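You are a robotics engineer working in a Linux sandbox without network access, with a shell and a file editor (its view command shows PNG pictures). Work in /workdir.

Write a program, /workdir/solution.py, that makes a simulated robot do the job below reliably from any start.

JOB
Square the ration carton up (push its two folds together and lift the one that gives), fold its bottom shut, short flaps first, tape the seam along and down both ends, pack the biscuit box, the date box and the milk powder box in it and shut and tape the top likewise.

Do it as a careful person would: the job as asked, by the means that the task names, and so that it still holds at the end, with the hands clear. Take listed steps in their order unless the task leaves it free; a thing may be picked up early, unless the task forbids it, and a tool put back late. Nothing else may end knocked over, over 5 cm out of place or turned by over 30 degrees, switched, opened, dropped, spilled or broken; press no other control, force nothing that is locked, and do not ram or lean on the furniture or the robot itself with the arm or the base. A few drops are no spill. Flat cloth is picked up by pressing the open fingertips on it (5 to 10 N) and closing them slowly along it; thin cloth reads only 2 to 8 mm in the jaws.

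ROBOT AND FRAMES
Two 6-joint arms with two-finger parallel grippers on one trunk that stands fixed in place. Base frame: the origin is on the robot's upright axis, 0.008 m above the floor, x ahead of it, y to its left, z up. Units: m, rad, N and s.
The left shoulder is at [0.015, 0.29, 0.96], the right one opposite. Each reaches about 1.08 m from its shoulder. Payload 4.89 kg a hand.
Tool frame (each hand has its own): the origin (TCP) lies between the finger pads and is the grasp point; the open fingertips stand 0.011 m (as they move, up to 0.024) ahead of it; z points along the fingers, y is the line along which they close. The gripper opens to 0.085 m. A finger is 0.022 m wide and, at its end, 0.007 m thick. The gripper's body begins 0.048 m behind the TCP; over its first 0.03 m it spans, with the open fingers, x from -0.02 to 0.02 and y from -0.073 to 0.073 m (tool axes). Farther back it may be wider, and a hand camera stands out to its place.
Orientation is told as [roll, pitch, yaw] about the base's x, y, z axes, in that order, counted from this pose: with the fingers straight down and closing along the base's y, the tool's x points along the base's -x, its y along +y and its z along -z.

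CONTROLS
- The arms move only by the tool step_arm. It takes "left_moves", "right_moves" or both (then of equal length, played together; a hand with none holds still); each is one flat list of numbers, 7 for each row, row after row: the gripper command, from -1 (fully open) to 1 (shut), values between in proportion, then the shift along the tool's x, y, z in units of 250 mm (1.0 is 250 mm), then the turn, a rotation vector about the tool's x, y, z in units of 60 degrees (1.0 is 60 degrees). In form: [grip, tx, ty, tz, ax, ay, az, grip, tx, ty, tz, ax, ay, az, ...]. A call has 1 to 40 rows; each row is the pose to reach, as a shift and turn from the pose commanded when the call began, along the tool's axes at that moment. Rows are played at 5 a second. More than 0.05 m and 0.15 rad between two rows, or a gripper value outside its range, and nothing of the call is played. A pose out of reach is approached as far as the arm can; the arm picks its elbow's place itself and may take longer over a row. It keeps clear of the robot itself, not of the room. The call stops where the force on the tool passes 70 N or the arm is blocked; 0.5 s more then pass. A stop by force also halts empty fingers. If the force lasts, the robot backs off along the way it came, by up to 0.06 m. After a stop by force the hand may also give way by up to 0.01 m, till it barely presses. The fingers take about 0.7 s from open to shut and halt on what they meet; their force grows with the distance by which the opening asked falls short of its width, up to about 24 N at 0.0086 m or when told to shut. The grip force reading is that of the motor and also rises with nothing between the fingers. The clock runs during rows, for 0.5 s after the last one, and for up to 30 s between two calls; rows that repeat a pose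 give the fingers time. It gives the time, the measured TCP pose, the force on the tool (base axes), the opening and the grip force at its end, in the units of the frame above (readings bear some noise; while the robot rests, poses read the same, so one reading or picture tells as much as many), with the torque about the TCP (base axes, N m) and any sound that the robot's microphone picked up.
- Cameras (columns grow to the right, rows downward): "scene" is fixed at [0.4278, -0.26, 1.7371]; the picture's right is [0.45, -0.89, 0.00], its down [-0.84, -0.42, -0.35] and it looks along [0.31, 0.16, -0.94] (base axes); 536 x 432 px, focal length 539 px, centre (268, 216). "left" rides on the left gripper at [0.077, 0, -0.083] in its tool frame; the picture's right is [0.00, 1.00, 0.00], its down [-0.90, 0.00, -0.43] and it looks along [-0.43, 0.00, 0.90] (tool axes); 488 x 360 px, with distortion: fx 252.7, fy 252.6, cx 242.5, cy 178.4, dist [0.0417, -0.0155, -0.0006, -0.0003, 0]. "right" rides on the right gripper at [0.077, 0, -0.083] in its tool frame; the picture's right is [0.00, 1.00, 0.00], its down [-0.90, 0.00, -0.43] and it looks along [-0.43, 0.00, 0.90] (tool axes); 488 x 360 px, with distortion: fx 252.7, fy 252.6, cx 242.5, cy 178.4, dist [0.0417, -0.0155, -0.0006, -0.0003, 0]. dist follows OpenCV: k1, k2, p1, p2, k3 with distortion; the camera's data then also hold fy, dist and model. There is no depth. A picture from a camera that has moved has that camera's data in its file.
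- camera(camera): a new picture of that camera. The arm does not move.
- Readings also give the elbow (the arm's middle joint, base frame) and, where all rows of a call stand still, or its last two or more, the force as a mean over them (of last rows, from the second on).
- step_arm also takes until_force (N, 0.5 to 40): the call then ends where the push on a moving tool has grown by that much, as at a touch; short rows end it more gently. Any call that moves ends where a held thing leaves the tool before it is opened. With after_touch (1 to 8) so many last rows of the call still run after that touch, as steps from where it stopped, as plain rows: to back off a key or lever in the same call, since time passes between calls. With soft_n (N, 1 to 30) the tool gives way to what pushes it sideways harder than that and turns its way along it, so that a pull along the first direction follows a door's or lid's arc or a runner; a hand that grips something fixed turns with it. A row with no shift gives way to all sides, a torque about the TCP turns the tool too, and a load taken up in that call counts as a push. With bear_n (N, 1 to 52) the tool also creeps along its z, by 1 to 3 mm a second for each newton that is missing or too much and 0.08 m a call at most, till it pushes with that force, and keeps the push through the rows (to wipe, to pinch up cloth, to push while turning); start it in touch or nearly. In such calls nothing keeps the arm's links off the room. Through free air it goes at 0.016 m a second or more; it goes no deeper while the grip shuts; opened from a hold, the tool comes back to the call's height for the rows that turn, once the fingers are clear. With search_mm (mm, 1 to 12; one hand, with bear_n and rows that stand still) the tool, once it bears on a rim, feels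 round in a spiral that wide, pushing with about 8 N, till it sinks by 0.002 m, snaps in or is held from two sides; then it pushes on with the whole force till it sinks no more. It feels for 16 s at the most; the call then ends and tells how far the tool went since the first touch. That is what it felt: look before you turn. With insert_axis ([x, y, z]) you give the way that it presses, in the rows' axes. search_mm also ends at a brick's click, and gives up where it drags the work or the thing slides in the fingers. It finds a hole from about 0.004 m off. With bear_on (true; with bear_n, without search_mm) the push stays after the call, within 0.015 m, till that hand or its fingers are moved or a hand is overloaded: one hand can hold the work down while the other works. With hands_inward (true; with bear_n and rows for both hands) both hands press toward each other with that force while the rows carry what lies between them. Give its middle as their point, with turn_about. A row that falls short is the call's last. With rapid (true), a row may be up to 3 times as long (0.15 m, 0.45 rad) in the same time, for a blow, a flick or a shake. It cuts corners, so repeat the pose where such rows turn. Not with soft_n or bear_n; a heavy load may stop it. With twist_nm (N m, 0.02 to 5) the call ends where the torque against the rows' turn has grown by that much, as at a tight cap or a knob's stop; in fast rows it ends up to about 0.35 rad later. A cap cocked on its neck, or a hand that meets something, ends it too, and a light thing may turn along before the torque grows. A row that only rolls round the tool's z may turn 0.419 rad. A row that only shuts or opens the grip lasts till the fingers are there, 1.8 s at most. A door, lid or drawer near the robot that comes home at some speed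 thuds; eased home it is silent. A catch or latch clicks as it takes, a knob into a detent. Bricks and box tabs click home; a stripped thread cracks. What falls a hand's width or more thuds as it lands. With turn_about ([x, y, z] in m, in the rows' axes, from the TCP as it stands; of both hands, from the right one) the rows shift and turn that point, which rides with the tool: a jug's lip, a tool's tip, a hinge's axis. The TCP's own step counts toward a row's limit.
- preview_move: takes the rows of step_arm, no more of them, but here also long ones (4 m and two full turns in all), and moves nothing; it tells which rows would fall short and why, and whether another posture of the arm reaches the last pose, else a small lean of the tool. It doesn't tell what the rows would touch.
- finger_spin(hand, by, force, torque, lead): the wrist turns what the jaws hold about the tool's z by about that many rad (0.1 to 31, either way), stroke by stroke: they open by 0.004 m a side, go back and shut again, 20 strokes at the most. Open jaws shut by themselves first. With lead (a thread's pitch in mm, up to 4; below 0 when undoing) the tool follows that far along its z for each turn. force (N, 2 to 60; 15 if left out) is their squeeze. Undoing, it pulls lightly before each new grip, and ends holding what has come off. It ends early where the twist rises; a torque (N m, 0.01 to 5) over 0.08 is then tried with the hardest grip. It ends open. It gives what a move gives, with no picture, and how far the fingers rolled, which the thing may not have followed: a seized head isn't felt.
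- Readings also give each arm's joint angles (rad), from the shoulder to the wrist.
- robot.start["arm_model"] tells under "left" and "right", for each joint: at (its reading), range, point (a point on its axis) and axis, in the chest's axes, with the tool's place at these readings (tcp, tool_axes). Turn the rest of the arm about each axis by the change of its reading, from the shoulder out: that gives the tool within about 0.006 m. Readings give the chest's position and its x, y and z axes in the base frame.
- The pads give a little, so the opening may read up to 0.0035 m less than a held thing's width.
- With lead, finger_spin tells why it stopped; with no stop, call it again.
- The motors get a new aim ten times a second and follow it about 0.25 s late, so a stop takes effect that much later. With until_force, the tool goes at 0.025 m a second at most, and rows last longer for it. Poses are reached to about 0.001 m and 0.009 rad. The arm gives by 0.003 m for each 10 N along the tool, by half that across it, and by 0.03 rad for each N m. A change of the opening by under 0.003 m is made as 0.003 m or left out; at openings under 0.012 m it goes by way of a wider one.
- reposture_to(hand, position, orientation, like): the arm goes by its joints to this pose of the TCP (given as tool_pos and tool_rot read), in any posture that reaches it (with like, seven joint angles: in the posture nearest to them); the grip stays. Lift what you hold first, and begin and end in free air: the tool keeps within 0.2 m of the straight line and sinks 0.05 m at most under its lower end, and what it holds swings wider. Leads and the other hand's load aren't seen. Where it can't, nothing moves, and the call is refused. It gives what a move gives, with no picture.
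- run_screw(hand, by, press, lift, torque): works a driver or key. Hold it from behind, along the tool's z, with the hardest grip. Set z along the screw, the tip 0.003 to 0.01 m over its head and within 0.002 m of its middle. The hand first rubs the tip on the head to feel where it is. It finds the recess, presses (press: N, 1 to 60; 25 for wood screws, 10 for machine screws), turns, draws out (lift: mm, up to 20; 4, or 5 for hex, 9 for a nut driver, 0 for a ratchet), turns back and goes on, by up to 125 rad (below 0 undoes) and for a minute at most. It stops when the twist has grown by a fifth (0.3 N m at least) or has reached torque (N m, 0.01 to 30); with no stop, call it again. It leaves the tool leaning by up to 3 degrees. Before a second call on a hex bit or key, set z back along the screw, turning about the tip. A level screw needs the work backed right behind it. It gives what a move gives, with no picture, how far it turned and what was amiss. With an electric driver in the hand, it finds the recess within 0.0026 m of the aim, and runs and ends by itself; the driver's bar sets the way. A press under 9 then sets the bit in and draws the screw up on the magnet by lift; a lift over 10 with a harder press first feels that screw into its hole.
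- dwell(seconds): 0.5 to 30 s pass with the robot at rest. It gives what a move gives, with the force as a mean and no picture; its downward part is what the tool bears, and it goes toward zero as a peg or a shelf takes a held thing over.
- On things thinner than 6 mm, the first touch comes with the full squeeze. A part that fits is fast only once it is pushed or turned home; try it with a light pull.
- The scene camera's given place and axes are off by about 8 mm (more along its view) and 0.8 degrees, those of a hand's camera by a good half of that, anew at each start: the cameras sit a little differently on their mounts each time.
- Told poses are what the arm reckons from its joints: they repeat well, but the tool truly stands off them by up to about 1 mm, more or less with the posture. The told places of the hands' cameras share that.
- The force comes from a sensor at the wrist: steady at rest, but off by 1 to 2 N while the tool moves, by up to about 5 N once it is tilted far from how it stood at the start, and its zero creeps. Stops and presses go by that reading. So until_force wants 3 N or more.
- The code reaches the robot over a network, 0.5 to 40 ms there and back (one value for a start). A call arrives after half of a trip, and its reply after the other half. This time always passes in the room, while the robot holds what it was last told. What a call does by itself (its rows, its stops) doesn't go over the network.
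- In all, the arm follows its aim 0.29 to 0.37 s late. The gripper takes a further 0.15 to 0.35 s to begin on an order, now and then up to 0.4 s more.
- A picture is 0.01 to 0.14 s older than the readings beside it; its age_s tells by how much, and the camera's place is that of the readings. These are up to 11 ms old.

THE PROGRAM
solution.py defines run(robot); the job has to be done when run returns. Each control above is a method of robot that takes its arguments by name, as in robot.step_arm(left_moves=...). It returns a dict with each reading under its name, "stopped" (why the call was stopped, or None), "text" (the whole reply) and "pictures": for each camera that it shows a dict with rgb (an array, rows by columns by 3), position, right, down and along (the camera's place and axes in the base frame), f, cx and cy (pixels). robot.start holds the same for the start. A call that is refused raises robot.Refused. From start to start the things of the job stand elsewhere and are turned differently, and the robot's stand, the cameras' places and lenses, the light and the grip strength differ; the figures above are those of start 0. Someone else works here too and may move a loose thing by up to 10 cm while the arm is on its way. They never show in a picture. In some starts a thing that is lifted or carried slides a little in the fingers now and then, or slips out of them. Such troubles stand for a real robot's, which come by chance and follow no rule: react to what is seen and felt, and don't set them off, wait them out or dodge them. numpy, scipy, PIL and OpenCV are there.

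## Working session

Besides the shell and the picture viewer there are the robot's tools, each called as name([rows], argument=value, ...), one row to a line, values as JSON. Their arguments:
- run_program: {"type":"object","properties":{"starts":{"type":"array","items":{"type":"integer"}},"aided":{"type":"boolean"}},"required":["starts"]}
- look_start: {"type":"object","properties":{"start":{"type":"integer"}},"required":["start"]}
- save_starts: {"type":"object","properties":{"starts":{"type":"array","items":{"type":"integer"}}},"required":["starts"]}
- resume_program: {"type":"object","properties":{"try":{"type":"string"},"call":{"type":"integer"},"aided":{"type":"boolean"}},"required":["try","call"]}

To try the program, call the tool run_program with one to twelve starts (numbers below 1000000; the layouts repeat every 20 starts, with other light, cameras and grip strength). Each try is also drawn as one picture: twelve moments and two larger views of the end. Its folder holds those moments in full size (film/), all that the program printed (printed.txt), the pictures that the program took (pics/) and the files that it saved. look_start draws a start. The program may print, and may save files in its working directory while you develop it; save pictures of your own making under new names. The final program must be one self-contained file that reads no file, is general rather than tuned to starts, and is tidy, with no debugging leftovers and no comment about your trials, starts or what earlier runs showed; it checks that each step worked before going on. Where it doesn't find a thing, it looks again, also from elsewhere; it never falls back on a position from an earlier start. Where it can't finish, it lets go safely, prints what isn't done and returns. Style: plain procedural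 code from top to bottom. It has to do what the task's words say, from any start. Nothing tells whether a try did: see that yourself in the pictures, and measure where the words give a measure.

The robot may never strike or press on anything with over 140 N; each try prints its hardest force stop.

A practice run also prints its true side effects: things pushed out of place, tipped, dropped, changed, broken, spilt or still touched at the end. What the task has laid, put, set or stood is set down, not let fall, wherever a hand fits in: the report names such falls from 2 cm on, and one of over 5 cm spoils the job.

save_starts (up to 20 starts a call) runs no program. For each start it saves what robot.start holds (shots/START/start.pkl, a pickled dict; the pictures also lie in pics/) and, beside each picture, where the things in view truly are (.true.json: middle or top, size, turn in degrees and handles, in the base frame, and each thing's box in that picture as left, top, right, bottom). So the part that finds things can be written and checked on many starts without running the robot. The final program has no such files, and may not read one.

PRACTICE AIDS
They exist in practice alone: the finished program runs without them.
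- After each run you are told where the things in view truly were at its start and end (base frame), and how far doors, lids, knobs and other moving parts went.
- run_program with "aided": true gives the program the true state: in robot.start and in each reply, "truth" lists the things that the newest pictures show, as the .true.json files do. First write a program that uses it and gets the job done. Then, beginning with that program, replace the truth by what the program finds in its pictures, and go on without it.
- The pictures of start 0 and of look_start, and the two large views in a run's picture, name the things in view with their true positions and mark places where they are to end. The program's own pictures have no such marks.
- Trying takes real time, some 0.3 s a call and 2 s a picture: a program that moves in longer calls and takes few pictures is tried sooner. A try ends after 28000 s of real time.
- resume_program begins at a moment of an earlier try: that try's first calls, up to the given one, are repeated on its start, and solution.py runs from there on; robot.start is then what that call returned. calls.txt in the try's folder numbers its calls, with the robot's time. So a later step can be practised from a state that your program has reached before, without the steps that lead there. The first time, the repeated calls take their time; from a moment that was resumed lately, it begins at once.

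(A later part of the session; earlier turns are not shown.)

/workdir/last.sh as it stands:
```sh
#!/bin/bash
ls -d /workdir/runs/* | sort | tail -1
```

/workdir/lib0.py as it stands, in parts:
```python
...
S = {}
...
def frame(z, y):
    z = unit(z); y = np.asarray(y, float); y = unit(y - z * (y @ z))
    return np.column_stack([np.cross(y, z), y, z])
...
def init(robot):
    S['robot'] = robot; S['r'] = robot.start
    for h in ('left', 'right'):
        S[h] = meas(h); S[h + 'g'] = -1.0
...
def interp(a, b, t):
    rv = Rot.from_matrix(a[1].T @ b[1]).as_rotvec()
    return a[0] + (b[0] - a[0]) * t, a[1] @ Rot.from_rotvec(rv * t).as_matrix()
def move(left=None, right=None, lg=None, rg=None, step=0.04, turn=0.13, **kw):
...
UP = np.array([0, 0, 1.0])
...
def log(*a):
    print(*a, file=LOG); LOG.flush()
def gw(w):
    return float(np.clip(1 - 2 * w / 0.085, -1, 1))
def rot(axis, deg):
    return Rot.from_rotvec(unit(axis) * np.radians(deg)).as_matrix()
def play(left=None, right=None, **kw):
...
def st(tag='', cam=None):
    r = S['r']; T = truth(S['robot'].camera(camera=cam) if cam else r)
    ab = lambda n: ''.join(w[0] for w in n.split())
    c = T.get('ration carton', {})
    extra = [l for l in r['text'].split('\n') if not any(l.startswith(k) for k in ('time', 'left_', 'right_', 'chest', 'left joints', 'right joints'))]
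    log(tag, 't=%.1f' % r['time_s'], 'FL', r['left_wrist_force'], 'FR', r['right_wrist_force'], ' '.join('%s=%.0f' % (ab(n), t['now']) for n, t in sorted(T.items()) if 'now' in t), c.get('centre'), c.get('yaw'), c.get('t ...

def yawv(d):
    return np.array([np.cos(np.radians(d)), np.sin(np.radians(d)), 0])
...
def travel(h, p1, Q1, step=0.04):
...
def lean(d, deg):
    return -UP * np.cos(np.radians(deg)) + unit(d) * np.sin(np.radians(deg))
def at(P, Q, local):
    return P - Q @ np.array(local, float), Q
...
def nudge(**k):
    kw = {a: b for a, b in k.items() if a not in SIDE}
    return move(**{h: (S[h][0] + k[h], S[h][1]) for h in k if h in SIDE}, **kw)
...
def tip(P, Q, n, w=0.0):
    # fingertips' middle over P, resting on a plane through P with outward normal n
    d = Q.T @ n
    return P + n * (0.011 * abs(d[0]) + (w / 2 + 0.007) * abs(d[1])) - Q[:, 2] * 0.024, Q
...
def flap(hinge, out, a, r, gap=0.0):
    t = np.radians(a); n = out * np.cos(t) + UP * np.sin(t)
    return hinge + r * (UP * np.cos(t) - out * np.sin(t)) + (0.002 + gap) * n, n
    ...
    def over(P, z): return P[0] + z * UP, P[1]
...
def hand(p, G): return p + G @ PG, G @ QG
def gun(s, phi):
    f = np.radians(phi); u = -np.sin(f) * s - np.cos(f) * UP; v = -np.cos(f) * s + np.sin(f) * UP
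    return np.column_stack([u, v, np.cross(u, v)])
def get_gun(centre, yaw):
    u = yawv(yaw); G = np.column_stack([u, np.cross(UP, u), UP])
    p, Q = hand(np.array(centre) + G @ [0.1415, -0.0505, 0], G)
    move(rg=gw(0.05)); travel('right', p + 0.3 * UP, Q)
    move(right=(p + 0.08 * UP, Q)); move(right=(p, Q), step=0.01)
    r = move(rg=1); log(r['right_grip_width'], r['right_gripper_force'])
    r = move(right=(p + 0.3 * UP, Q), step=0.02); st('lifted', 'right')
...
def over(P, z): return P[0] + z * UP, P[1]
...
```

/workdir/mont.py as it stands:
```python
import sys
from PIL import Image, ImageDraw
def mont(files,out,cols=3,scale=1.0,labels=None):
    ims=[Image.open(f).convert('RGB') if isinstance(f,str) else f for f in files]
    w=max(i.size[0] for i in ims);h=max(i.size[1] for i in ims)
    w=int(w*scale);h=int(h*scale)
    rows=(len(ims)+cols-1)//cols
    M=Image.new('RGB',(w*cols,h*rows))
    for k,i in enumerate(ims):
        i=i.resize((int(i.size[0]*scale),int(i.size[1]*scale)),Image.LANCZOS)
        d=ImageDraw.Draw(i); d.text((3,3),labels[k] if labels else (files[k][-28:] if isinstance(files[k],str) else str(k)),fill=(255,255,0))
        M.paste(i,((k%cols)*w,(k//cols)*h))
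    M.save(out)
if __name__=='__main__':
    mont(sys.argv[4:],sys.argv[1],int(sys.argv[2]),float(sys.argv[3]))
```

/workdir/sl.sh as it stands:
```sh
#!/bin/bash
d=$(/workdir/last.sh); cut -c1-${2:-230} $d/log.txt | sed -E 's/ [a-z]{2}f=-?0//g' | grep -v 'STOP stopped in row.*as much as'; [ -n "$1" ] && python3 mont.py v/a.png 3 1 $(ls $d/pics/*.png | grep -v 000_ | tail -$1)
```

View /workdir/start0/pics/000_scene.png

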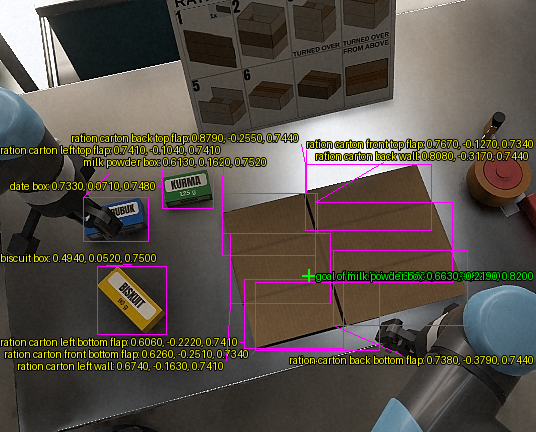

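```bash
cd /workdir; ./sl.sh; cat runs/029_start16/calls.txt | tail -70 | cut -c1-100; ls runs/029_start16 runs/029_start16/pics; python3 -c "
import json
for t in json.load(open('shots/16/pics/000_scene.true.json'))['things']: print(t)
"
```

```text
around t=225.4 FL [-0.5, 1.2, 0.7] FR [0.1, 0.3, 0.5] bw=89 lw=91 rbf=-1 rw=91 [0.442, -0.078, 0.877] -92.0 90 
pinched t=228.3 FL [-0.5, 1.0, 0.8] FR [-0.1, 0.5, 0.5] bw=90 lw=90 rw=90 [0.442, -0.076, 0.877] -92.0 90 
0.0036 0.0036 27.4
up t=230.0 FL [-0.2, 0.5, 0.4] FR [-0.3, 0.0, -0.9] bw=90 lw=90 rw=90 [0.442, -0.076, 0.937] -92.0 90 
swung t=234.6 FL [0.2, 1.0, 0.0] FR [-0.1, 0.4, -0.9] bw=90 lw=90 rw=90 [0.504, -0.053, 0.937] -18.0 90 
down t=236.9 FL [-0.3, 0.9, 0.4] FR [-0.5, 0.4, -0.4] bw=90 lw=90 rw=90 [0.504, -0.054, 0.877] -18.0 90 
free t=239.4 FL [0.1, 0.9, 0.5] FR [0.2, -0.1, 0.0] bw=90 lw=90 rw=90 [0.504, -0.054, 0.877] -18.0 90 
(array([0.5305, 0.029 , 0.877 ]), array([ 0.9499, -0.3125,  0.    ]))
pre t=250.1 FL [-1.1, 1.2, 1.1] FR [-0.4, -1.4, 0.1] bw=90 lw=90 rw=90 [0.504, -0.054, 0.877] -18.0 90 
shorts t=256.7 FL [-0.6, 1.7, 5.9] FR [0.4, -1.7, 1.5] bw=90 lbf=92 lw=90 rbf=92 rw=90 [0.499, -0.053, 0.877] -18.0 90 
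handed t=258.2 FL [0.2, 2.1, 5.1] FR [-0.2, -1.0, 0.6] bw=90 lbf=92 lw=90 rbf=92 rw=90 [0.499, -0.053, 0.877] -18.0 90 
pre t=262.7 FL [-0.4, 0.9, 5.4] FR [0.3, -2.5, 0.0] bw=90 fbf=1 lbf=93 lw=90 rbf=93 rw=90 [0.498, -0.052, 0.877] -18.0 90 
30 t=265.0 FL [-0.4, 2.8, 4.9] FR [-0.5, -5.9, 4.6] btf=7 bw=92 fbf=17 ftf=-1 lbf=93 lw=88 rbf=93 rw=88 [0.504, -0.038, 0.877] -16.0 90 
58 t=267.2 FL [-0.3, 2.8, 5.1] FR [0.0, -5.4, 9.4] btf=7 bw=92 fbf=41 ftf=-1 lbf=92 lw=88 rbf=93 rw=88 [0.504, -0.038, 0.877] -16.0 90 
left out t=270.1 FL [-0.3, 0.7, 0.6] FR [0.2, -4.3, 7.3] btf=9 bw=92 fbf=39 ftf=-2 lbf=89 lw=88 rbf=84 rw=88 [0.504, -0.036, 0.877] -16.0 90 
90 t=275.6 FL [-0.5, 0.9, 1.4] FR [0.6, -0.7, 0.5] btf=2 bw=92 fbf=16 ftf=-1 lbf=88 lw=88 rbf=74 rw=88 [0.525, 0.013, 0.877] -11.0 90 
press t=276.5 FL [-0.6, 1.0, 1.4] FR [0.5, -0.5, 0.5] btf=2 bw=92 fbf=16 ftf=-1 lbf=88 lw=88 rbf=74 rw=88 [0.525, 0.014, 0.877] -11.0 90 
pre t=278.4 FL [-0.3, 1.0, 0.9] FR [0.5, -0.4, 0.1] btf=2 bw=92 fbf=16 ftf=-1 lbf=88 lw=88 rbf=74 rw=88 [0.525, 0.014, 0.877] -11.0 90 
45 t=281.4 FL [5.1, 4.3, 25.0] FR [-0.1, -3.9, -0.8] btf=1 bw=92 fbf=12 ftf=8 lbf=88 lw=88 rbf=69 rw=88 [0.525, 0.011, 0.876] -5.0 89 
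STOP stopped in row 12 (left hand): the force on the tool passed its limit at 77 N (the readings are from after the stop) (hand on the other arm); the commanded pose is now the measured one 
90 t=284.5 FL [-3.4, 6.2, 25.3] FR [1.8, -8.1, -1.0] bw=92 fbf=10 ftf=17 lbf=88 lw=88 rbf=65 rw=88 [0.526, 0.008, 0.873] 2.0 87 ['stops so far: 1, the hardest at 77 N', 'stopped in row 12 (left hand): the
STOP stopped in row 2 (left hand): the force on the tool passed its limit at 98 N (the readings are from after the stop) (hand on the other arm); the commanded pose is now the measured one 
press t=285.6 FL [-5.3, 4.8, 27.9] FR [-0.9, -9.1, -1.6] btf=1 bw=92 fbf=10 ftf=16 lbf=88 lw=88 rbf=65 rw=88 [0.527, 0.008, 0.873] 2.0 87 ['stops so far: 2, the hardest at 98 N', 'stopped in row 2 (left hand): t
STOP stopped in row 2 (left hand): the force on the tool passed its limit at 108 N (the readings are from after the stop); the commanded pose is now the measured one 
right out t=288.5 FL [3.6, 1.6, 17.7] FR [-0.1, -0.8, 0.3] btf=1 bw=92 fbf=10 ftf=17 lbf=88 ltf=-1 lw=88 rbf=65 rtf=2 rw=88 [0.531, 0.009, 0.873] 2.0 88 ['stops so far: 3, the hardest at 108 N', 'stopped in row 2 (left hand
0.022 31.9
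lifted t=307.1 FL [2.0, 0.8, 13.0] FR [-0.3, -1.1, -3.9] btf=1 bw=92 fbf=10 ftf=15 lbf=88 ltf=-1 lw=88 rbf=65 rw=88 [0.531, 0.012, 0.874] 2.0 88 ['stops so far: 3, the hardest at 108 N']
68 166.1 s step_arm
69 186.6 s dwell
70 186.6 s camera
71 186.7 s camera
72 187.5 s step_arm
73 188.8 s step_arm
74 190.8 s step_arm
75 194.1 s step_arm
76 195.9 s step_arm
77 197.5 s step_arm
78 199.0 s step_arm
79 200.0 s step_arm
80 200.0 s camera
81 202.7 s step_arm
82 209.3 s step_arm
83 209.4 s camera
84 212.7 s step_arm
85 213.8 s step_arm
86 216.2 s step_arm
87 218.1 s step_arm
88 220.2 s step_arm
89 220.3 s camera
90 220.3 s camera
91 223.8 s step_arm
92 225.4 s step_arm
93 227.1 s step_arm
94 228.3 s step_arm
95 230.0 s step_arm
96 234.6 s step_arm
97 236.9 s step_arm
98 236.9 s camera
99 238.3 s step_arm
100 239.4 s step_arm
101 239.4 s camera
102 241.1 s step_arm
103 243.3 s step_arm
104 245.2 s step_arm
105 248.2 s step_arm
106 249.2 s step_arm
107 250.1 s step_arm
108 256.7 s step_arm
109 256.7 s camera
110 258.2 s step_arm
111 260.8 s step_arm
112 261.9 s step_arm
113 262.7 s step_arm
114 265.0 s step_arm
115 267.2 s step_arm
116 267.2 s camera
117 268.9 s step_arm
118 270.1 s step_arm
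119 273.4 s step_arm
120 275.6 s step_arm
121 276.5 s step_arm
122 277.5 s step_arm
123 278.4 s step_arm
124 281.4 s step_arm
125 284.5 s step_arm
126 284.5 s camera
127 285.6 s step_arm
128 287.0 s step_arm
129 288.5 s step_arm
130 288.5 s camera
131 290.0 s step_arm
132 297.1 s step_arm
133 298.9 s step_arm
134 301.2 s step_arm
135 303.2 s step_arm
136 307.1 s step_arm
137 307.1 s camera
runs/029_start16:
calls.txt
film
film.png
log.txt
pics
printed.txt
solution.py

runs/029_start16/pics:
118_scene.json
118_scene.png
119_scene.json
119_scene.png
128_scene.json
128_scene.png
131_scene.json
131_scene.png
140_scene.json
140_scene.png
147_scene.json
147_scene.png
158_scene.json
158_scene.png
162_left.json
162_left.png
170_right.json
170_right.png
{'name': 'ration carton', 'centre': [0.419, -0.167, 0.742], 'size': [0.24, 0.101, 0.004], 'yaw': -85.0, 'tilt': 0, 'foot_top_z': [0.74, 0.744]}
{'name': 'biscuit box', 'centre': [0.298, 0.154, 0.758], 'size': [0.12, 0.05, 0.036], 'yaw': -78.0, 'tilt': 0, 'foot_top_z': [0.74, 0.776], 'box': [119, 326, 190, 379]}
{'name': 'ration carton inside', 'top': [0.375, -0.171, 0.829], 'size': [0.228, 0.158], 'yaw': -85.0}
{'name': 'date box', 'centre': [0.413, 0.021, 0.756], 'size': [0.09, 0.054, 0.032], 'yaw': 152.0, 'tilt': 0, 'foot_top_z': [0.74, 0.772], 'box': [190, 252, 229, 304]}
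{'name': 'milk powder box', 'centre': [0.532, 0.141, 0.76], 'size': [0.11, 0.052, 0.04], 'yaw': -12.0, 'tilt': 0, 'foot_top_z': [0.74, 0.78], 'box': [124, 209, 155, 266]}
{'name': 'ration carton back top flap', 'centre': [0.529, -0.327, 0.752], 'handles': [[0.563, -0.324, 0.752]], 'moves': 'turns', 'axis': [-0.1, 1.0, 0.0], 'pivot': [0.486, -0.331, 0.752], 'now': 0.0, 'shut_open': [90.0, 0.0], 'box': [298, 153, 413, 222]}
{'name': 'ration carton back wall', 'centre': [0.435, -0.336, 0.752], 'moves': 'turns', 'axis': [-1.0, -0.1, 0.0], 'pivot': [0.447, -0.456, 0.75], 'now': 178.0, 'shut_open': [90.0, 0.0], 'box': [311, 186, 435, 268]}
{'name': 'red tape gun', 'centre': [0.49, -0.603, 0.769], 'size': [0.307, 0.125, 0.058], 'yaw': 15.0, 'tilt': 0, 'foot_top_z': [0.74, 0.798], 'handles': [[0.405, -0.645, 0.769]], 'box': [441, 110, 536, 227]}
{'name': 'ration carton back bottom flap', 'centre': [0.342, -0.345, 0.752], 'handles': [[0.311, -0.387, 0.752]], 'moves': 'turns', 'axis': [0.1, -1.0, 0.0], 'pivot': [0.385, -0.341, 0.752], 'now': 0.0, 'shut_open': [90.0, 0.0], 'box': [332, 229, 453, 306]}
{'name': 'ration carton front top flap', 'centre': [0.512, -0.158, 0.742], 'handles': [[0.547, -0.155, 0.742]], 'moves': 'turns', 'axis': [0.1, -1.0, 0.0], 'pivot': [0.469, -0.162, 0.742], 'now': 0.0, 'shut_open': [90.0, 0.0], 'box': [224, 189, 312, 225]}
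{'name': 'leaflet', 'centre': [0.819, -0.214, 0.873], 'size': [0.42, 0.193, 0.265], 'yaw': -85.0, 'tilt': 0, 'foot_top_z': [0.74, 1.006], 'box': [154, 0, 369, 152]}
{'name': 'ration carton left top flap', 'centre': [0.505, -0.124, 0.749], 'handles': [[0.54, -0.12, 0.749]], 'moves': 'turns', 'axis': [-0.1, 0.99, -0.03], 'pivot': [0.462, -0.128, 0.749], 'now': 0.0, 'shut_open': [90.0, 0.0], 'box': [224, 190, 310, 252]}
{'name': 'ration carton left wall', 'centre': [0.416, -0.132, 0.749], 'moves': 'turns', 'axis': [-1.0, -0.1, 0.0], 'pivot': [0.424, -0.217, 0.75], 'now': 2.0, 'shut_open': [90.0, 0.0], 'box': [236, 225, 329, 295]}
{'name': 'ration carton front bottom flap', 'centre': [0.326, -0.176, 0.742], 'handles': [[0.287, -0.141, 0.742]], 'moves': 'turns', 'axis': [-0.1, 1.0, 0.0], 'pivot': [0.369, -0.172, 0.742], 'now': 0.0, 'shut_open': [90.0, 0.0], 'box': [268, 267, 374, 337]}
{'name': 'ration carton left bottom flap', 'centre': [0.326, -0.141, 0.749], 'handles': [[0.294, -0.171, 0.75]], 'moves': 'turns', 'axis': [0.1, -0.99, 0.03], 'pivot': [0.369, -0.137, 0.749], 'now': 0.0, 'shut_open': [90.0, 0.0], 'box': [253, 266, 344, 335]}
```

```bash
cd /workdir; cat >> lib0.py <<'EOF'
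def shut(C, s):
    b = np.cross(s, UP)
    def near(a, gap=0.0):
        P, n = flap(C + 0.047 * UP + 0.122 * s, s, a, np.interp(a, [0, 90], [0.06, 0.04]), gap)
        return tip(P, frame(lean(-s, 45), b), n)
    def far(a, gap=0.0):
        P, n = flap(C + 0.047 * UP - 0.122 * s + 0.011 * b, -s, a, np.interp(a, [40, 90], [0.068, 0.0795]), gap)
        return at(P, frame(lean(-b, 10), s), [-0.011, -0.0425, 0.011])
    def pinch(a, back=0.0):
        R = rot(np.cross(UP, b), a); Q = R @ frame(lean(-s, 40), b)
        return at(C + 0.051 * UP - 0.087 * b + 0.105 * s + R @ (0.075 * UP), Q, [0, 0, back])
    def first(a, gap=0.0):
        P, n = flap(C + 0.051 * UP - 0.087 * b - 0.03 * s, -b, a, 0.06, gap)
        return tip(P, frame(lean(b, 30), s), n)
    def second(a, gap=0.0):
        P, n = flap(C + 0.051 * UP + 0.087 * b + 0.055 * s, b, a, np.interp(a, [40, 90], [0.07, 0.062]), gap)
        return at(P, frame(lean(-s, 20), b), [0.011, 0.025, 0.021])
    move(left=over(near(0, 0.02), 0.06), right=over(far(0, 0.015), 0.06), lg=1, rg=-1)
    move(left=near(0, 0.015), right=far(0, 0.015)); move(left=near(0), right=far(0)); st('pre')
    A = np.linspace(0, 94, 30)
    play(right=[far(a) for a in A], left=[near(np.interp(a, [0, 30, 65], [0, 35, 95])) for a in A]); st('shorts', 'scene')
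    nudge(left=0.11 * UP + 0.05 * s); st('handed')
    move(left=pinch(0, 0.06), lg=gw(0.04)); move(left=pinch(0), step=0.02); move(lg=gw(0.012)); r = move(lg=1); st('pinched'); log(r['left_grip_width'])
    play(left=[pinch(a) for a in np.linspace(0, 30, 8)])
    st('30'); r = play(left=[pinch(a) for a in np.linspace(30, 62, 8)]); st('62', 'scene'); log(r['left_grip_width'])
    nudge(right=0.02 * UP + 0.005 * b, step=0.005); nudge(right=0.06 * UP + 0.01 * b); st('right out')
    move(right=first(62, 0.04), rg=1); move(right=first(62, 0.01)); move(right=first(62, -0.001), step=0.004); st('taken')
    move(lg=gw(0.015)); move(left=pinch(62, 0.06), step=0.015); st('left out')
    play(right=[first(a) for a in np.linspace(62, 90, 8)]); st('90'); move(right=first(90, -0.005)); st('press')
    move(left=over(pinch(30, 0.09), 0.06))
    move(left=over(second(0, 0.02), 0.06), lg=gw(0.05))
    move(left=second(0, 0.015)); move(left=second(0)); st('pre')
    play(left=[second(a) for a in np.linspace(0, 45, 12)]); st('45')
    play(left=[second(a) for a in np.linspace(45, 90, 12)]); st('90', 'scene'); move(left=second(90, -0.007)); st('press')
    nudge(right=0.1 * UP - 0.05 * b); move(left=second(90, -0.007)); st('right out', 'left')
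EOF
cat > e12.py <<'EOF'
def run(robot):
    init(robot)
    s = yawv(162); C = np.array([0.53, 0.03, 0.877])
    S['leftg'] = S['rightg'] = gw(0.04)
    b = np.cross(s, UP)
    nudge(left=0.05 * UP + 0.05 * s, right=0.05 * UP)
    travel('right', S['right'][0], frame(-UP, s))
    shut(C, s)
EOF
cat lib0.py e12.py > solution.py
```

```text
(no output)
```

resume_program(try="029_start16", call=101, aided=true)

```text
start 16: the program ran to its end; ended at 293 s after 35 calls; force stops 0; side effects: ration carton back bottom is still touched; ration carton front bottom is still touched; picture: runs/030_start16/film.png
truly, at the start (base frame, m): ration carton middle [0.419, -0.167, 0.742], turned -85.0 degrees; biscuit box middle [0.298, 0.154, 0.758], turned -78.0 degrees; ration carton inside top [0.375, -0.171, 0.829], turned -85.0 degrees; date box middle [0.413, 0.021, 0.756], turned 152.0 degrees; milk powder box middle [0.532, 0.141, 0.76], turned -12.0 degrees; ration carton back top flap middle [0.529, -0.327, 0.752], turned to 0.0 degrees (shut 90.0, open 0.0); ration carton back wall middle [0.435, -0.336, 0.752], turned to 178.0 degrees (shut 90.0, open 0.0); red tape gun middle [0.49, -0.603, 0.769], turned 15.0 degrees; ration carton back bottom flap middle [0.342, -0.345, 0.752], turned to 0.0 degrees (shut 90.0, open 0.0); ration carton front top flap middle [0.512, -0.158, 0.742], turned to 0.0 degrees (shut 90.0, open 0.0); leaflet middle [0.819, -0.214, 0.873], turned -85.0 degrees; ration carton left top flap middle [0.505, -0.124, 0.749], turned to 0.0 degrees (shut 90.0, open 0.0); ration carton left wall middle [0.416, -0.132, 0.749], turned to 2.0 degrees (shut 90.0, open 0.0); ration carton front bottom flap middle [0.326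, -0.176, 0.742], turned to 0.0 degrees (shut 90.0, open 0.0); ration carton left bottom flap middle [0.326, -0.141, 0.749], turned to 0.0 degrees (shut 90.0, open 0.0)
truly, at the end (base frame, m): ration carton middle [0.499, -0.051, 0.877], turned -18.0 degrees; biscuit box middle [0.65, 0.35, 0.758], turned 0.0 degrees; ration carton inside top [0.525, 0.032, 0.922], turned -18.0 degrees; date box middle [0.8, 0.2, 0.756], turned 180.0 degrees; milk powder box middle [0.799, 0.33, 0.76], turned 0.0 degrees; ration carton left bottom flap middle [0.451, 0.055, 0.924], turned to 89.7 degrees (shut 90.0, open 0.0); ration carton front bottom flap middle [0.512, -0.01, 0.928], turned to 90.0 degrees (shut 90.0, open 0.0); ration carton back bottom flap middle [0.54, 0.073, 0.929], turned to 88.7 degrees (shut 90.0, open 0.0); ration carton left wall middle [0.41, 0.069, 0.877], turned to 89.4 degrees (shut 90.0, open 0.0); ration carton back wall middle [0.553, 0.114, 0.877], turned to 90.6 degrees (shut 90.0, open 0.0); ration carton right bottom flap middle [0.601, 0.008, 0.924], turned to 89.7 degrees (shut 90.0, open 0.0); ration carton left top flap middle [0.41, 0.068, 0.787], turned to 0.2 degrees (shut 90.0, open 0.0); ration carton right wall middle [0.642, -0.005, 0.877], turned to 89.4 degrees (shut 90.0, open 0.0); ration carton front top flap middle [0.499, -0.051, 0.783], turned to -0.8 degrees (shut 90.0, open 0.0); ration carton right top flap middle [0.642, -0.005, 0.787], turned to -0.0 degrees (shut 90.0, open 0.0); leaflet middle [0.819, -0.214, 0.873], turned -85.0 degrees
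truly, parts that move: ration carton back top flap turns from 90 (shut) to 0 (open) degrees: 0 at the start, 0 to 1.8 on the way, 1.3 at the end; ration carton back wall turns from 90 (shut) to 0 (open) degrees: 178 at the start, 88.8 to 178 on the way, 90.6 at the end; ration carton back bottom flap turns from 90 (shut) to 0 (open) degrees: 0 at the start, 0 to 88.8 on the way, 88.7 at the end; ration carton front top flap turns from 90 (shut) to 0 (open) degrees: 0 at the start, -1.3 to 0.3 on the way, -0.8 at the end; ration carton left top flap turns from 90 (shut) to 0 (open) degrees: 0 at the start, 0 to 0.2 on the way, 0.2 at the end; ration carton left wall turns from 90 (shut) to 0 (open) degrees: 2 at the start, 2 to 91.2 on the way, 89.4 at the end; ration carton front bottom flap turns from 90 (shut) to 0 (open) degrees: 0 at the start, -0.1 to 90.3 on the way, 90 at the end; ration carton left bottom flap turns from 90 (shut) to 0 (open) degrees: 0 at the start, -0.2 to 92.4 on the way, 89.7 at the end
```

```bash
cd /workdir; ./sl.sh 4
```

```text
pre t=246.7 FL [0.5, 1.1, 3.4] FR [0.2, -0.4, -0.3] bw=90 lw=90 rw=90 [0.504, -0.054, 0.877] -18.0 90 
shorts t=253.3 FL [1.3, 1.5, 4.4] FR [-1.1, -1.0, 5.7] bw=90 lbf=92 lw=90 rbf=92 rw=90 [0.499, -0.052, 0.877] -18.0 90 
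handed t=254.8 FL [0.0, 1.0, 2.6] FR [-0.5, -1.0, 4.9] bw=90 lbf=92 lw=90 rbf=92 rw=90 [0.499, -0.052, 0.877] -18.0 90 
pinched t=260.2 FL [-0.1, 1.1, 3.0] FR [-1.3, -0.1, 5.3] btf=1 bw=90 lbf=92 lw=90 rbf=92 rw=90 [0.499, -0.052, 0.877] -18.0 90 
0.0036
30 t=262.4 FL [-1.5, -0.5, 4.7] FR [-0.4, 1.7, 4.7] btf=1 bw=90 fbf=29 lbf=92 lw=90 rbf=93 rw=90 [0.499, -0.051, 0.877] -18.0 90 
62 t=264.7 FL [-0.5, 1.2, 7.0] FR [-0.6, 0.4, 4.3] bw=90 fbf=61 lbf=92 lw=90 rbf=93 rw=90 [0.498, -0.051, 0.877] -18.0 90 
0.0036
right out t=267.4 FL [-0.9, 1.6, 6.9] FR [-0.8, 0.5, 0.3] bw=90 fbf=61 lbf=88 lw=90 rbf=88 rw=90 [0.498, -0.051, 0.877] -18.0 90 
taken t=271.3 FL [0.3, 1.8, 5.5] FR [-0.4, -2.2, 3.4] bw=90 fbf=62 lbf=88 lw=90 rbf=88 rw=90 [0.499, -0.052, 0.877] -18.0 90 
left out t=274.2 FL [-0.9, 0.7, 4.1] FR [-0.3, -2.0, 4.8] btf=1 bw=90 fbf=60 lbf=88 lw=90 rbf=88 rw=90 [0.499, -0.051, 0.877] -18.0 90 
90 t=276.5 FL [-0.5, 0.6, 4.0] FR [0.0, -1.7, 6.8] btf=2 bw=90 fbf=87 ftf=-1 lbf=90 lw=90 rbf=90 rw=90 [0.499, -0.05, 0.877] -18.0 90 
press t=277.3 FL [-0.8, 0.7, 4.2] FR [0.1, -0.6, 9.5] btf=2 bw=90 fbf=90 ftf=-1 lbf=90 lw=90 rbf=90 rw=90 [0.499, -0.05, 0.877] -18.0 90 
pre t=284.3 FL [0.9, 1.7, 1.9] FR [-0.5, -1.7, 11.0] bbf=1 btf=2 bw=90 fbf=90 ftf=-1 lbf=90 lw=90 rbf=90 rw=90 [0.499, -0.05, 0.877] -18.0 90 
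45 t=287.3 FL [-0.6, 4.1, 7.0] FR [-1.7, -4.2, 10.5] bbf=41 btf=1 bw=91 fbf=90 ftf=-1 lbf=90 lw=89 rbf=90 rw=89 [0.499, -0.051, 0.877] -18.0 90 
90 t=290.4 FL [2.3, 0.1, 6.6] FR [-0.5, -1.1, 10.4] bbf=85 btf=2 bw=91 fbf=90 ftf=-1 lbf=90 lw=89 rbf=90 rw=89 [0.499, -0.05, 0.877] -18.0 90 
press t=291.2 FL [0.1, 1.6, 11.5] FR [-0.2, -1.3, 10.2] bbf=89 btf=2 bw=91 fbf=90 ftf=-1 lbf=90 lw=89 rbf=90 rw=89 [0.499, -0.05, 0.877] -18.0 90 
right out t=293.4 FL [-1.2, 0.7, 11.7] FR [0.4, -0.1, 0.3] bbf=89 btf=1 bw=91 fbf=90 ftf=-1 lbf=90 lw=89 rbf=90 rw=89 [0.499, -0.051, 0.877] -18.0 90 
```

```bash
cd /workdir; tail -2 runs/030_start16/calls.txt
cat > e13.py <<'EOF'
def run(robot):
    init(robot)
    s = yawv(162); C = np.array([0.526, 0.032, 0.877]); b = np.cross(s, UP)
    S['leftg'] = gw(0.05); S['rightg'] = 1
    top = C + 0.0528 * UP
    def G(x, z, phi): return hand(top + x * s + z * UP, gun(s, phi))
    get_gun([0.49, -0.603, 0.769], 15)
    travel('right', *G(-0.16, 0.05, -10)); st('over', 'right')
    nudge(left=-0.006 * UP, step=0.003); st('lp')
    x0 = -0.132
    move(right=G(-0.15, -0.06, -10)); move(right=G(x0, -0.06, -10), step=0.002); st('press')
    for z in (-0.04, -0.02, 0):
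        move(right=G(x0, z, -10), step=0.004); st(z)
    R = 0.0095
    play(right=[G(x0 + R - R * np.cos(a), R * np.sin(a), -10) for a in np.linspace(0, np.pi / 2, 8)]); st('edge')
    for x in (-0.11, -0.07, -0.01):
        move(right=G(x, R, -10), step=0.004); st(x)
    st('end', 'scene'); st('end', 'right')
    nudge(left=0.03 * UP + 0.01 * s, step=0.005); st('left off')
    QL = frame(lean(-b, 40), s)
    P = top + 0.06 * b + 0.03 * s
    nudge(left=0.1 * b + 0.02 * UP)
    travel('left', *tip(P + 0.03 * UP, QL, UP)); move(left=tip(P - 0.006 * UP, QL, UP), step=0.005); st('hold')
    for x, f in ((0.03, 0), (0.08, 25), (0.12, 50)):
        move(right=G(x, R, f), step=0.004); st(x)
    st('edge', 'scene')
    play(right=[G(-x0 - R + R * np.sin(a), R * np.cos(a), 50 + 20 * a / (np.pi / 2)) for a in np.linspace(0, np.pi / 2, 8)]); st('edge')
    for z in (-0.02, -0.04, -0.06):
        move(right=G(-x0, z, 70), step=0.004); st(z)
    st('down', 'scene')
    for f in (65, 60, 55, 50):
        move(right=G(-x0 + 0.0005 * (65 - f), -0.06, f), step=0.004); st(f)
    for x in (0.15, 0.17, 0.2):
        move(right=G(x, -0.06 + (x - 0.14), 50), step=0.004); st(x)
    move(right=G(0.2, 0.1, 30), step=0.01); st('up', 'right')
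    nudge(left=0.1 * UP + 0.05 * b); st('end', 'scene')
EOF
cat lib0.py e13.py > solution.py
```

```text
135 293.4 s step_arm
136 293.4 s camera
```

resume_program(try="030_start16", call=140, aided=true)

```text
refused: call: 1 to 136 in that try
```

```bash
cd /workdir; ./sl.sh 9
```

```text
pre t=246.7 FL [0.5, 1.1, 3.4] FR [0.2, -0.4, -0.3] bw=90 lw=90 rw=90 [0.504, -0.054, 0.877] -18.0 90 
shorts t=253.3 FL [1.3, 1.5, 4.4] FR [-1.1, -1.0, 5.7] bw=90 lbf=92 lw=90 rbf=92 rw=90 [0.499, -0.052, 0.877] -18.0 90 
handed t=254.8 FL [0.0, 1.0, 2.6] FR [-0.5, -1.0, 4.9] bw=90 lbf=92 lw=90 rbf=92 rw=90 [0.499, -0.052, 0.877] -18.0 90 
pinched t=260.2 FL [-0.1, 1.1, 3.0] FR [-1.3, -0.1, 5.3] btf=1 bw=90 lbf=92 lw=90 rbf=92 rw=90 [0.499, -0.052, 0.877] -18.0 90 
0.0036
30 t=262.4 FL [-1.5, -0.5, 4.7] FR [-0.4, 1.7, 4.7] btf=1 bw=90 fbf=29 lbf=92 lw=90 rbf=93 rw=90 [0.499, -0.051, 0.877] -18.0 90 
62 t=264.7 FL [-0.5, 1.2, 7.0] FR [-0.6, 0.4, 4.3] bw=90 fbf=61 lbf=92 lw=90 rbf=93 rw=90 [0.498, -0.051, 0.877] -18.0 90 
0.0036
right out t=267.4 FL [-0.9, 1.6, 6.9] FR [-0.8, 0.5, 0.3] bw=90 fbf=61 lbf=88 lw=90 rbf=88 rw=90 [0.498, -0.051, 0.877] -18.0 90 
taken t=271.3 FL [0.3, 1.8, 5.5] FR [-0.4, -2.2, 3.4] bw=90 fbf=62 lbf=88 lw=90 rbf=88 rw=90 [0.499, -0.052, 0.877] -18.0 90 
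left out t=274.2 FL [-0.9, 0.7, 4.1] FR [-0.3, -2.0, 4.8] btf=1 bw=90 fbf=60 lbf=88 lw=90 rbf=88 rw=90 [0.499, -0.051, 0.877] -18.0 90 
90 t=276.5 FL [-0.5, 0.6, 4.0] FR [0.0, -1.7, 6.8] btf=2 bw=90 fbf=87 ftf=-1 lbf=90 lw=90 rbf=90 rw=90 [0.499, -0.05, 0.877] -18.0 90 
press t=277.3 FL [-0.8, 0.7, 4.2] FR [0.1, -0.6, 9.5] btf=2 bw=90 fbf=90 ftf=-1 lbf=90 lw=90 rbf=90 rw=90 [0.499, -0.05, 0.877] -18.0 90 
pre t=284.3 FL [0.9, 1.7, 1.9] FR [-0.5, -1.7, 11.0] bbf=1 btf=2 bw=90 fbf=90 ftf=-1 lbf=90 lw=90 rbf=90 rw=90 [0.499, -0.05, 0.877] -18.0 90 
45 t=287.3 FL [-0.6, 4.1, 7.0] FR [-1.7, -4.2, 10.5] bbf=41 btf=1 bw=91 fbf=90 ftf=-1 lbf=90 lw=89 rbf=90 rw=89 [0.499, -0.051, 0.877] -18.0 90 
90 t=290.4 FL [2.3, 0.1, 6.6] FR [-0.5, -1.1, 10.4] bbf=85 btf=2 bw=91 fbf=90 ftf=-1 lbf=90 lw=89 rbf=90 rw=89 [0.499, -0.05, 0.877] -18.0 90 
press t=291.2 FL [0.1, 1.6, 11.5] FR [-0.2, -1.3, 10.2] bbf=89 btf=2 bw=91 fbf=90 ftf=-1 lbf=90 lw=89 rbf=90 rw=89 [0.499, -0.05, 0.877] -18.0 90 
right out t=293.4 FL [-1.2, 0.7, 11.7] FR [0.4, -0.1, 0.3] bbf=89 btf=1 bw=91 fbf=90 ftf=-1 lbf=90 lw=89 rbf=90 rw=89 [0.499, -0.051, 0.877] -18.0 90 
```

resume_program(try="030_start16", call=136, aided=true)

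```text
start 16: the program ran to its end; ended at 394 s after 46 calls; force stops 0; side effects: ration gun is still touched; picture: runs/031_start16/film.png
truly, at the start (base frame, m): ration carton middle [0.419, -0.167, 0.742], turned -85.0 degrees; biscuit box middle [0.298, 0.154, 0.758], turned -78.0 degrees; ration carton inside top [0.375, -0.171, 0.829], turned -85.0 degrees; date box middle [0.413, 0.021, 0.756], turned 152.0 degrees; milk powder box middle [0.532, 0.141, 0.76], turned -12.0 degrees; ration carton back top flap middle [0.529, -0.327, 0.752], turned to 0.0 degrees (shut 90.0, open 0.0); ration carton back wall middle [0.435, -0.336, 0.752], turned to 178.0 degrees (shut 90.0, open 0.0); red tape gun middle [0.49, -0.603, 0.769], turned 15.0 degrees; ration carton back bottom flap middle [0.342, -0.345, 0.752], turned to 0.0 degrees (shut 90.0, open 0.0); ration carton front top flap middle [0.512, -0.158, 0.742], turned to 0.0 degrees (shut 90.0, open 0.0); leaflet middle [0.819, -0.214, 0.873], turned -85.0 degrees; ration carton left top flap middle [0.505, -0.124, 0.749], turned to 0.0 degrees (shut 90.0, open 0.0); ration carton left wall middle [0.416, -0.132, 0.749], turned to 2.0 degrees (shut 90.0, open 0.0); ration carton front bottom flap middle [0.326, -0.176, 0.742], turned to 0.0 degrees (shut 90.0, open 0.0); ration carton left bottom flap middle [0.326, -0.141, 0.749], turned to 0.0 degrees (shut 90.0, open 0.0)
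truly, at the end (base frame, m): ration carton middle [0.498, -0.049, 0.877], turned -18.0 degrees; biscuit box middle [0.65, 0.35, 0.758], turned 0.0 degrees; ration carton inside top [0.524, 0.033, 0.922], turned -18.0 degrees; date box middle [0.8, 0.2, 0.756], turned 180.0 degrees; milk powder box middle [0.799, 0.33, 0.76], turned 0.0 degrees; red tape gun middle [0.309, 0.101, 1.179], turned -19.0 degrees; ration carton back bottom flap middle [0.539, 0.074, 0.928], turned to 89.7 degrees (shut 90.0, open 0.0); ration carton back wall middle [0.552, 0.116, 0.877], turned to 90.7 degrees (shut 90.0, open 0.0); ration carton left bottom flap middle [0.45, 0.057, 0.924], turned to 89.7 degrees (shut 90.0, open 0.0); ration carton right bottom flap middle [0.6, 0.01, 0.924], turned to 89.7 degrees (shut 90.0, open 0.0); ration carton front bottom flap middle [0.511, -0.008, 0.928], turned to 89.7 degrees (shut 90.0, open 0.0); ration carton left wall middle [0.409, 0.07, 0.877], turned to 89.3 degrees (shut 90.0, open 0.0); ration carton right wall middle [0.641, -0.004, 0.877], turned to 89.3 degrees (shut 90.0, open 0.0); ration carton left top flap middle [0.409, 0.07, 0.787], turned to 0.2 degrees (shut 90.0, open 0.0); ration carton front top flap middle [0.497, -0.05, 0.783], turned to -0.4 degrees (shut 90.0, open 0.0)
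truly, parts that move: ration carton back top flap turns from 90 (shut) to 0 (open) degrees: 0 at the start, 0 to 2.5 on the way, 2.5 at the end; ration carton back wall turns from 90 (shut) to 0 (open) degrees: 178 at the start, 89.8 to 178 on the way, 90.7 at the end; ration carton back bottom flap turns from 90 (shut) to 0 (open) degrees: 0 at the start, 0 to 90.3 on the way, 89.7 at the end; ration carton front top flap turns from 90 (shut) to 0 (open) degrees: 0 at the start, -1.9 to 0.3 on the way, -0.4 at the end; ration carton left top flap turns from 90 (shut) to 0 (open) degrees: 0 at the start, 0 to 0.2 on the way, 0.2 at the end; ration carton left wall turns from 90 (shut) to 0 (open) degrees: 2 at the start, 2 to 90.2 on the way, 89.3 at the end; ration carton front bottom flap turns from 90 (shut) to 0 (open) degrees: 0 at the start, -0.1 to 90.3 on the way, 89.7 at the end; ration carton left bottom flap turns from 90 (shut) to 0 (open) degrees: 0 at the start, -0.2 to 92.4 on the way, 89.7 at the end
```

```bash
cd /workdir; ./sl.sh 9
```

```text
0.022 31.4
lifted t=311.5 FL [-1.1, 0.3, 11.5] FR [-0.2, -1.5, -4.3] bbf=89 btf=1 bw=91 fbf=90 ftf=-1 lbf=90 lw=89 rbf=90 rw=89 [0.499, -0.051, 0.877] -18.0 90 
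over t=318.8 FL [-1.6, 0.0, 11.8] FR [0.2, -0.1, -3.9] bbf=89 btf=1 bw=91 fbf=90 ftf=-1 lbf=90 lw=89 rbf=90 rw=89 [0.499, -0.051, 0.877] -18.0 90 
lp t=320.1 FL [-1.0, -1.0, 21.8] FR [0.4, -0.2, -4.2] bbf=90 btf=2 bw=91 fbf=90 ftf=-2 lbf=90 lw=89 rbf=90 rw=89 [0.499, -0.05, 0.877] -18.0 90 
press t=323.8 FL [-0.6, -1.2, 21.7] FR [3.8, -1.1, -4.0] bbf=90 btf=2 bw=91 fbf=90 ftf=-2 lbf=90 lw=89 rbf=90 rw=89 [0.5, -0.049, 0.877] -18.0 90 
-0.04 t=325.6 FL [-0.7, -1.0, 21.8] FR [3.5, -1.3, -4.2] bbf=90 btf=2 bw=91 fbf=90 ftf=-2 lbf=90 lw=89 rbf=90 rw=89 [0.5, -0.049, 0.877] -18.0 90 
-0.02 t=327.5 FL [-1.3, -0.7, 22.2] FR [3.3, -1.2, -4.6] bbf=90 btf=2 bw=91 fbf=90 ftf=-2 lbf=90 lw=89 rbf=90 rw=89 [0.5, -0.049, 0.877] -18.0 90 ['heard: rip']
0 t=329.3 FL [-0.9, -1.0, 21.9] FR [2.2, -0.9, -4.0] bbf=90 btf=2 bw=91 fbf=90 ftf=-2 lbf=90 lw=89 rbf=90 rw=89 [0.5, -0.049, 0.877] -18.0 90 ['heard: rip']
edge t=331.6 FL [-0.6, -1.1, 21.8] FR [0.0, -0.3, -3.6] bbf=90 btf=2 bw=91 fbf=90 ftf=-2 lbf=90 lw=89 rbf=90 rw=89 [0.5, -0.049, 0.877] -18.0 90 
-0.11 t=333.0 FL [-0.3, -1.0, 21.9] FR [0.6, -0.4, -3.7] bbf=90 btf=2 bw=91 fbf=90 ftf=-2 lbf=90 lw=89 rbf=90 rw=89 [0.5, -0.049, 0.877] -18.0 90 
-0.07 t=335.9 FL [-0.3, -1.0, 21.6] FR [0.6, -0.8, -3.6] bbf=90 btf=2 bw=91 fbf=90 ftf=-2 lbf=90 lw=89 rbf=90 rw=89 [0.5, -0.049, 0.877] -18.0 90 
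-0.01 t=339.5 FL [-0.3, -1.0, 21.8] FR [1.0, -0.5, -4.2] bbf=90 btf=2 bw=91 fbf=90 ftf=-2 lbf=90 lw=89 rbf=90 rw=89 [0.5, -0.049, 0.877] -18.0 90 ['heard: snap']
end t=339.5 FL [-0.3, -1.0, 21.8] FR [1.0, -0.5, -4.2] bbf=90 bw=91 fbf=90 ftf=-2 lbf=90 lw=89 rbf=90 rw=89 [0.5, -0.049, 0.877] -18.0 90 ['heard: snap']
end t=339.5 FL [-0.3, -1.0, 21.8] FR [1.0, -0.5, -4.2] bbf=90 bw=91 fbf=90 ftf=-2 lbf=90 lw=89 rbf=90 rw=89 [0.5, -0.049, 0.877] -18.0 90 ['heard: snap']
STOP stopped in row 5 (left hand): the held thing left the tool; the commanded pose is now the measured one 
left off t=342.4 FL [-0.1, 1.4, 1.0] FR [1.2, -0.6, -3.5] bbf=90 bw=91 fbf=90 ftf=-1 lbf=90 lw=89 rbf=90 rw=89 [0.497, -0.049, 0.877] -18.0 90 
hold t=349.5 FL [-2.4, 0.7, 9.3] FR [1.1, -0.7, -3.1] bbf=90 bw=91 fbf=90 ftf=-1 lbf=90 lw=89 rbf=90 rw=89 [0.497, -0.05, 0.877] -18.0 90 
0.03 t=354.0 FL [-2.1, 1.3, 9.3] FR [0.7, -0.8, 1.9] bbf=90 bw=91 fbf=90 ftf=-1 lbf=90 lw=89 rbf=90 rw=89 [0.497, -0.05, 0.877] -18.0 90 ['heard: rip, rip']
0.08 t=361.4 FL [-2.1, 0.9, 9.3] FR [1.1, -0.6, 1.6] bbf=90 bw=91 fbf=90 ftf=-1 lbf=90 lw=89 rbf=90 rw=89 [0.497, -0.05, 0.877] -18.0 90 ['heard: rip, rip']
0.12 t=368.5 FL [-1.8, 1.4, 9.0] FR [0.4, -1.5, 0.7] bbf=90 bw=91 fbf=90 ftf=-1 lbf=90 lw=89 rbf=90 rw=89 [0.497, -0.05, 0.877] -18.0 90 ['heard: rip, rip']
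edge t=368.5 FL [-1.8, 1.4, 9.0] FR [0.4, -1.5, 0.7] bbf=90 bw=91 fbf=90 ftf=-1 lbf=90 lw=89 rbf=90 rw=89 [0.497, -0.05, 0.877] -18.0 90 ['heard: rip, rip']
edge t=370.8 FL [-1.2, 0.4, 8.6] FR [-3.4, -0.7, -2.2] bbf=90 bw=91 fbf=90 ftf=-1 lbf=90 lw=89 rbf=90 rw=89 [0.497, -0.05, 0.877] -18.0 90 ['heard: rip']
-0.02 t=372.6 FL [-1.4, 0.6, 8.8] FR [-3.0, -0.9, -3.1] bbf=90 bw=91 fbf=90 ftf=-1 lbf=90 lw=89 rbf=90 rw=89 [0.498, -0.05, 0.877] -18.0 90 
-0.04 t=374.5 FL [-1.0, 0.8, 9.0] FR [-3.2, -0.7, -3.4] bbf=90 bw=91 fbf=90 ftf=-1 lbf=90 lw=89 rbf=90 rw=89 [0.498, -0.05, 0.877] -18.0 90 
-0.06 t=376.3 FL [-1.1, 0.6, 9.1] FR [-2.5, -0.6, -4.1] bbf=90 bw=91 fbf=90 ftf=-1 lbf=90 lw=89 rbf=90 rw=89 [0.498, -0.05, 0.877] -18.0 90 
down t=376.3 FL [-1.1, 0.6, 9.1] FR [-2.5, -0.6, -4.1] bbf=90 bw=91 fbf=90 ftf=-1 lbf=90 lw=89 rbf=90 rw=89 [0.498, -0.05, 0.877] -18.0 90 
65 t=378.0 FL [0.6, 1.5, 10.2] FR [-3.2, -0.8, -4.1] bbf=90 bw=91 fbf=90 lbf=90 lw=89 rbf=90 rw=89 [0.498, -0.05, 0.877] -18.0 90 
60 t=379.5 FL [0.4, 0.9, 10.3] FR [-0.7, -1.2, -4.7] bbf=90 bw=91 fbf=90 lbf=90 lw=89 rbf=90 rw=89 [0.498, -0.05, 0.877] -18.0 90 
55 t=381.0 FL [0.3, 1.5, 10.4] FR [-0.9, -1.8, -4.2] bbf=90 bw=91 fbf=90 lbf=90 lw=89 rbf=90 rw=89 [0.498, -0.05, 0.877] -18.0 90 
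50 t=382.4 FL [0.1, 1.4, 10.2] FR [0.1, -1.7, -4.7] bbf=90 bw=91 fbf=90 lbf=90 lw=89 rbf=90 rw=89 [0.498, -0.05, 0.877] -18.0 90 
0.15 t=383.9 FL [0.4, 1.1, 10.3] FR [-0.3, -1.4, -4.5] bbf=90 bw=91 fbf=90 lbf=90 lw=89 rbf=90 rw=89 [0.498, -0.05, 0.877] -18.0 90 
0.17 t=386.1 FL [0.3, 1.3, 10.4] FR [0.3, -1.2, -4.0] bbf=90 bw=91 fbf=90 lbf=90 lw=89 rbf=90 rw=89 [0.498, -0.05, 0.877] -18.0 90 
0.2 t=389.0 FL [0.1, 1.3, 10.2] FR [0.5, -1.6, -4.0] bbf=90 bw=91 fbf=90 lbf=90 lw=89 rbf=90 rw=89 [0.498, -0.05, 0.877] -18.0 90 
up t=392.6 FL [-0.2, 1.4, 10.2] FR [0.4, -0.9, -4.2] bbf=90 bw=91 fbf=90 lbf=90 lw=89 rbf=90 rw=89 [0.498, -0.05, 0.877] -18.0 90 ['heard: snap']
end t=393.9 FL [-1.3, 1.2, 1.1] FR [0.5, -0.7, -4.1] bbf=90 bw=91 fbf=90 lbf=90 lw=89 rbf=90 rw=89 [0.498, -0.049, 0.877] -18.0 90 
```

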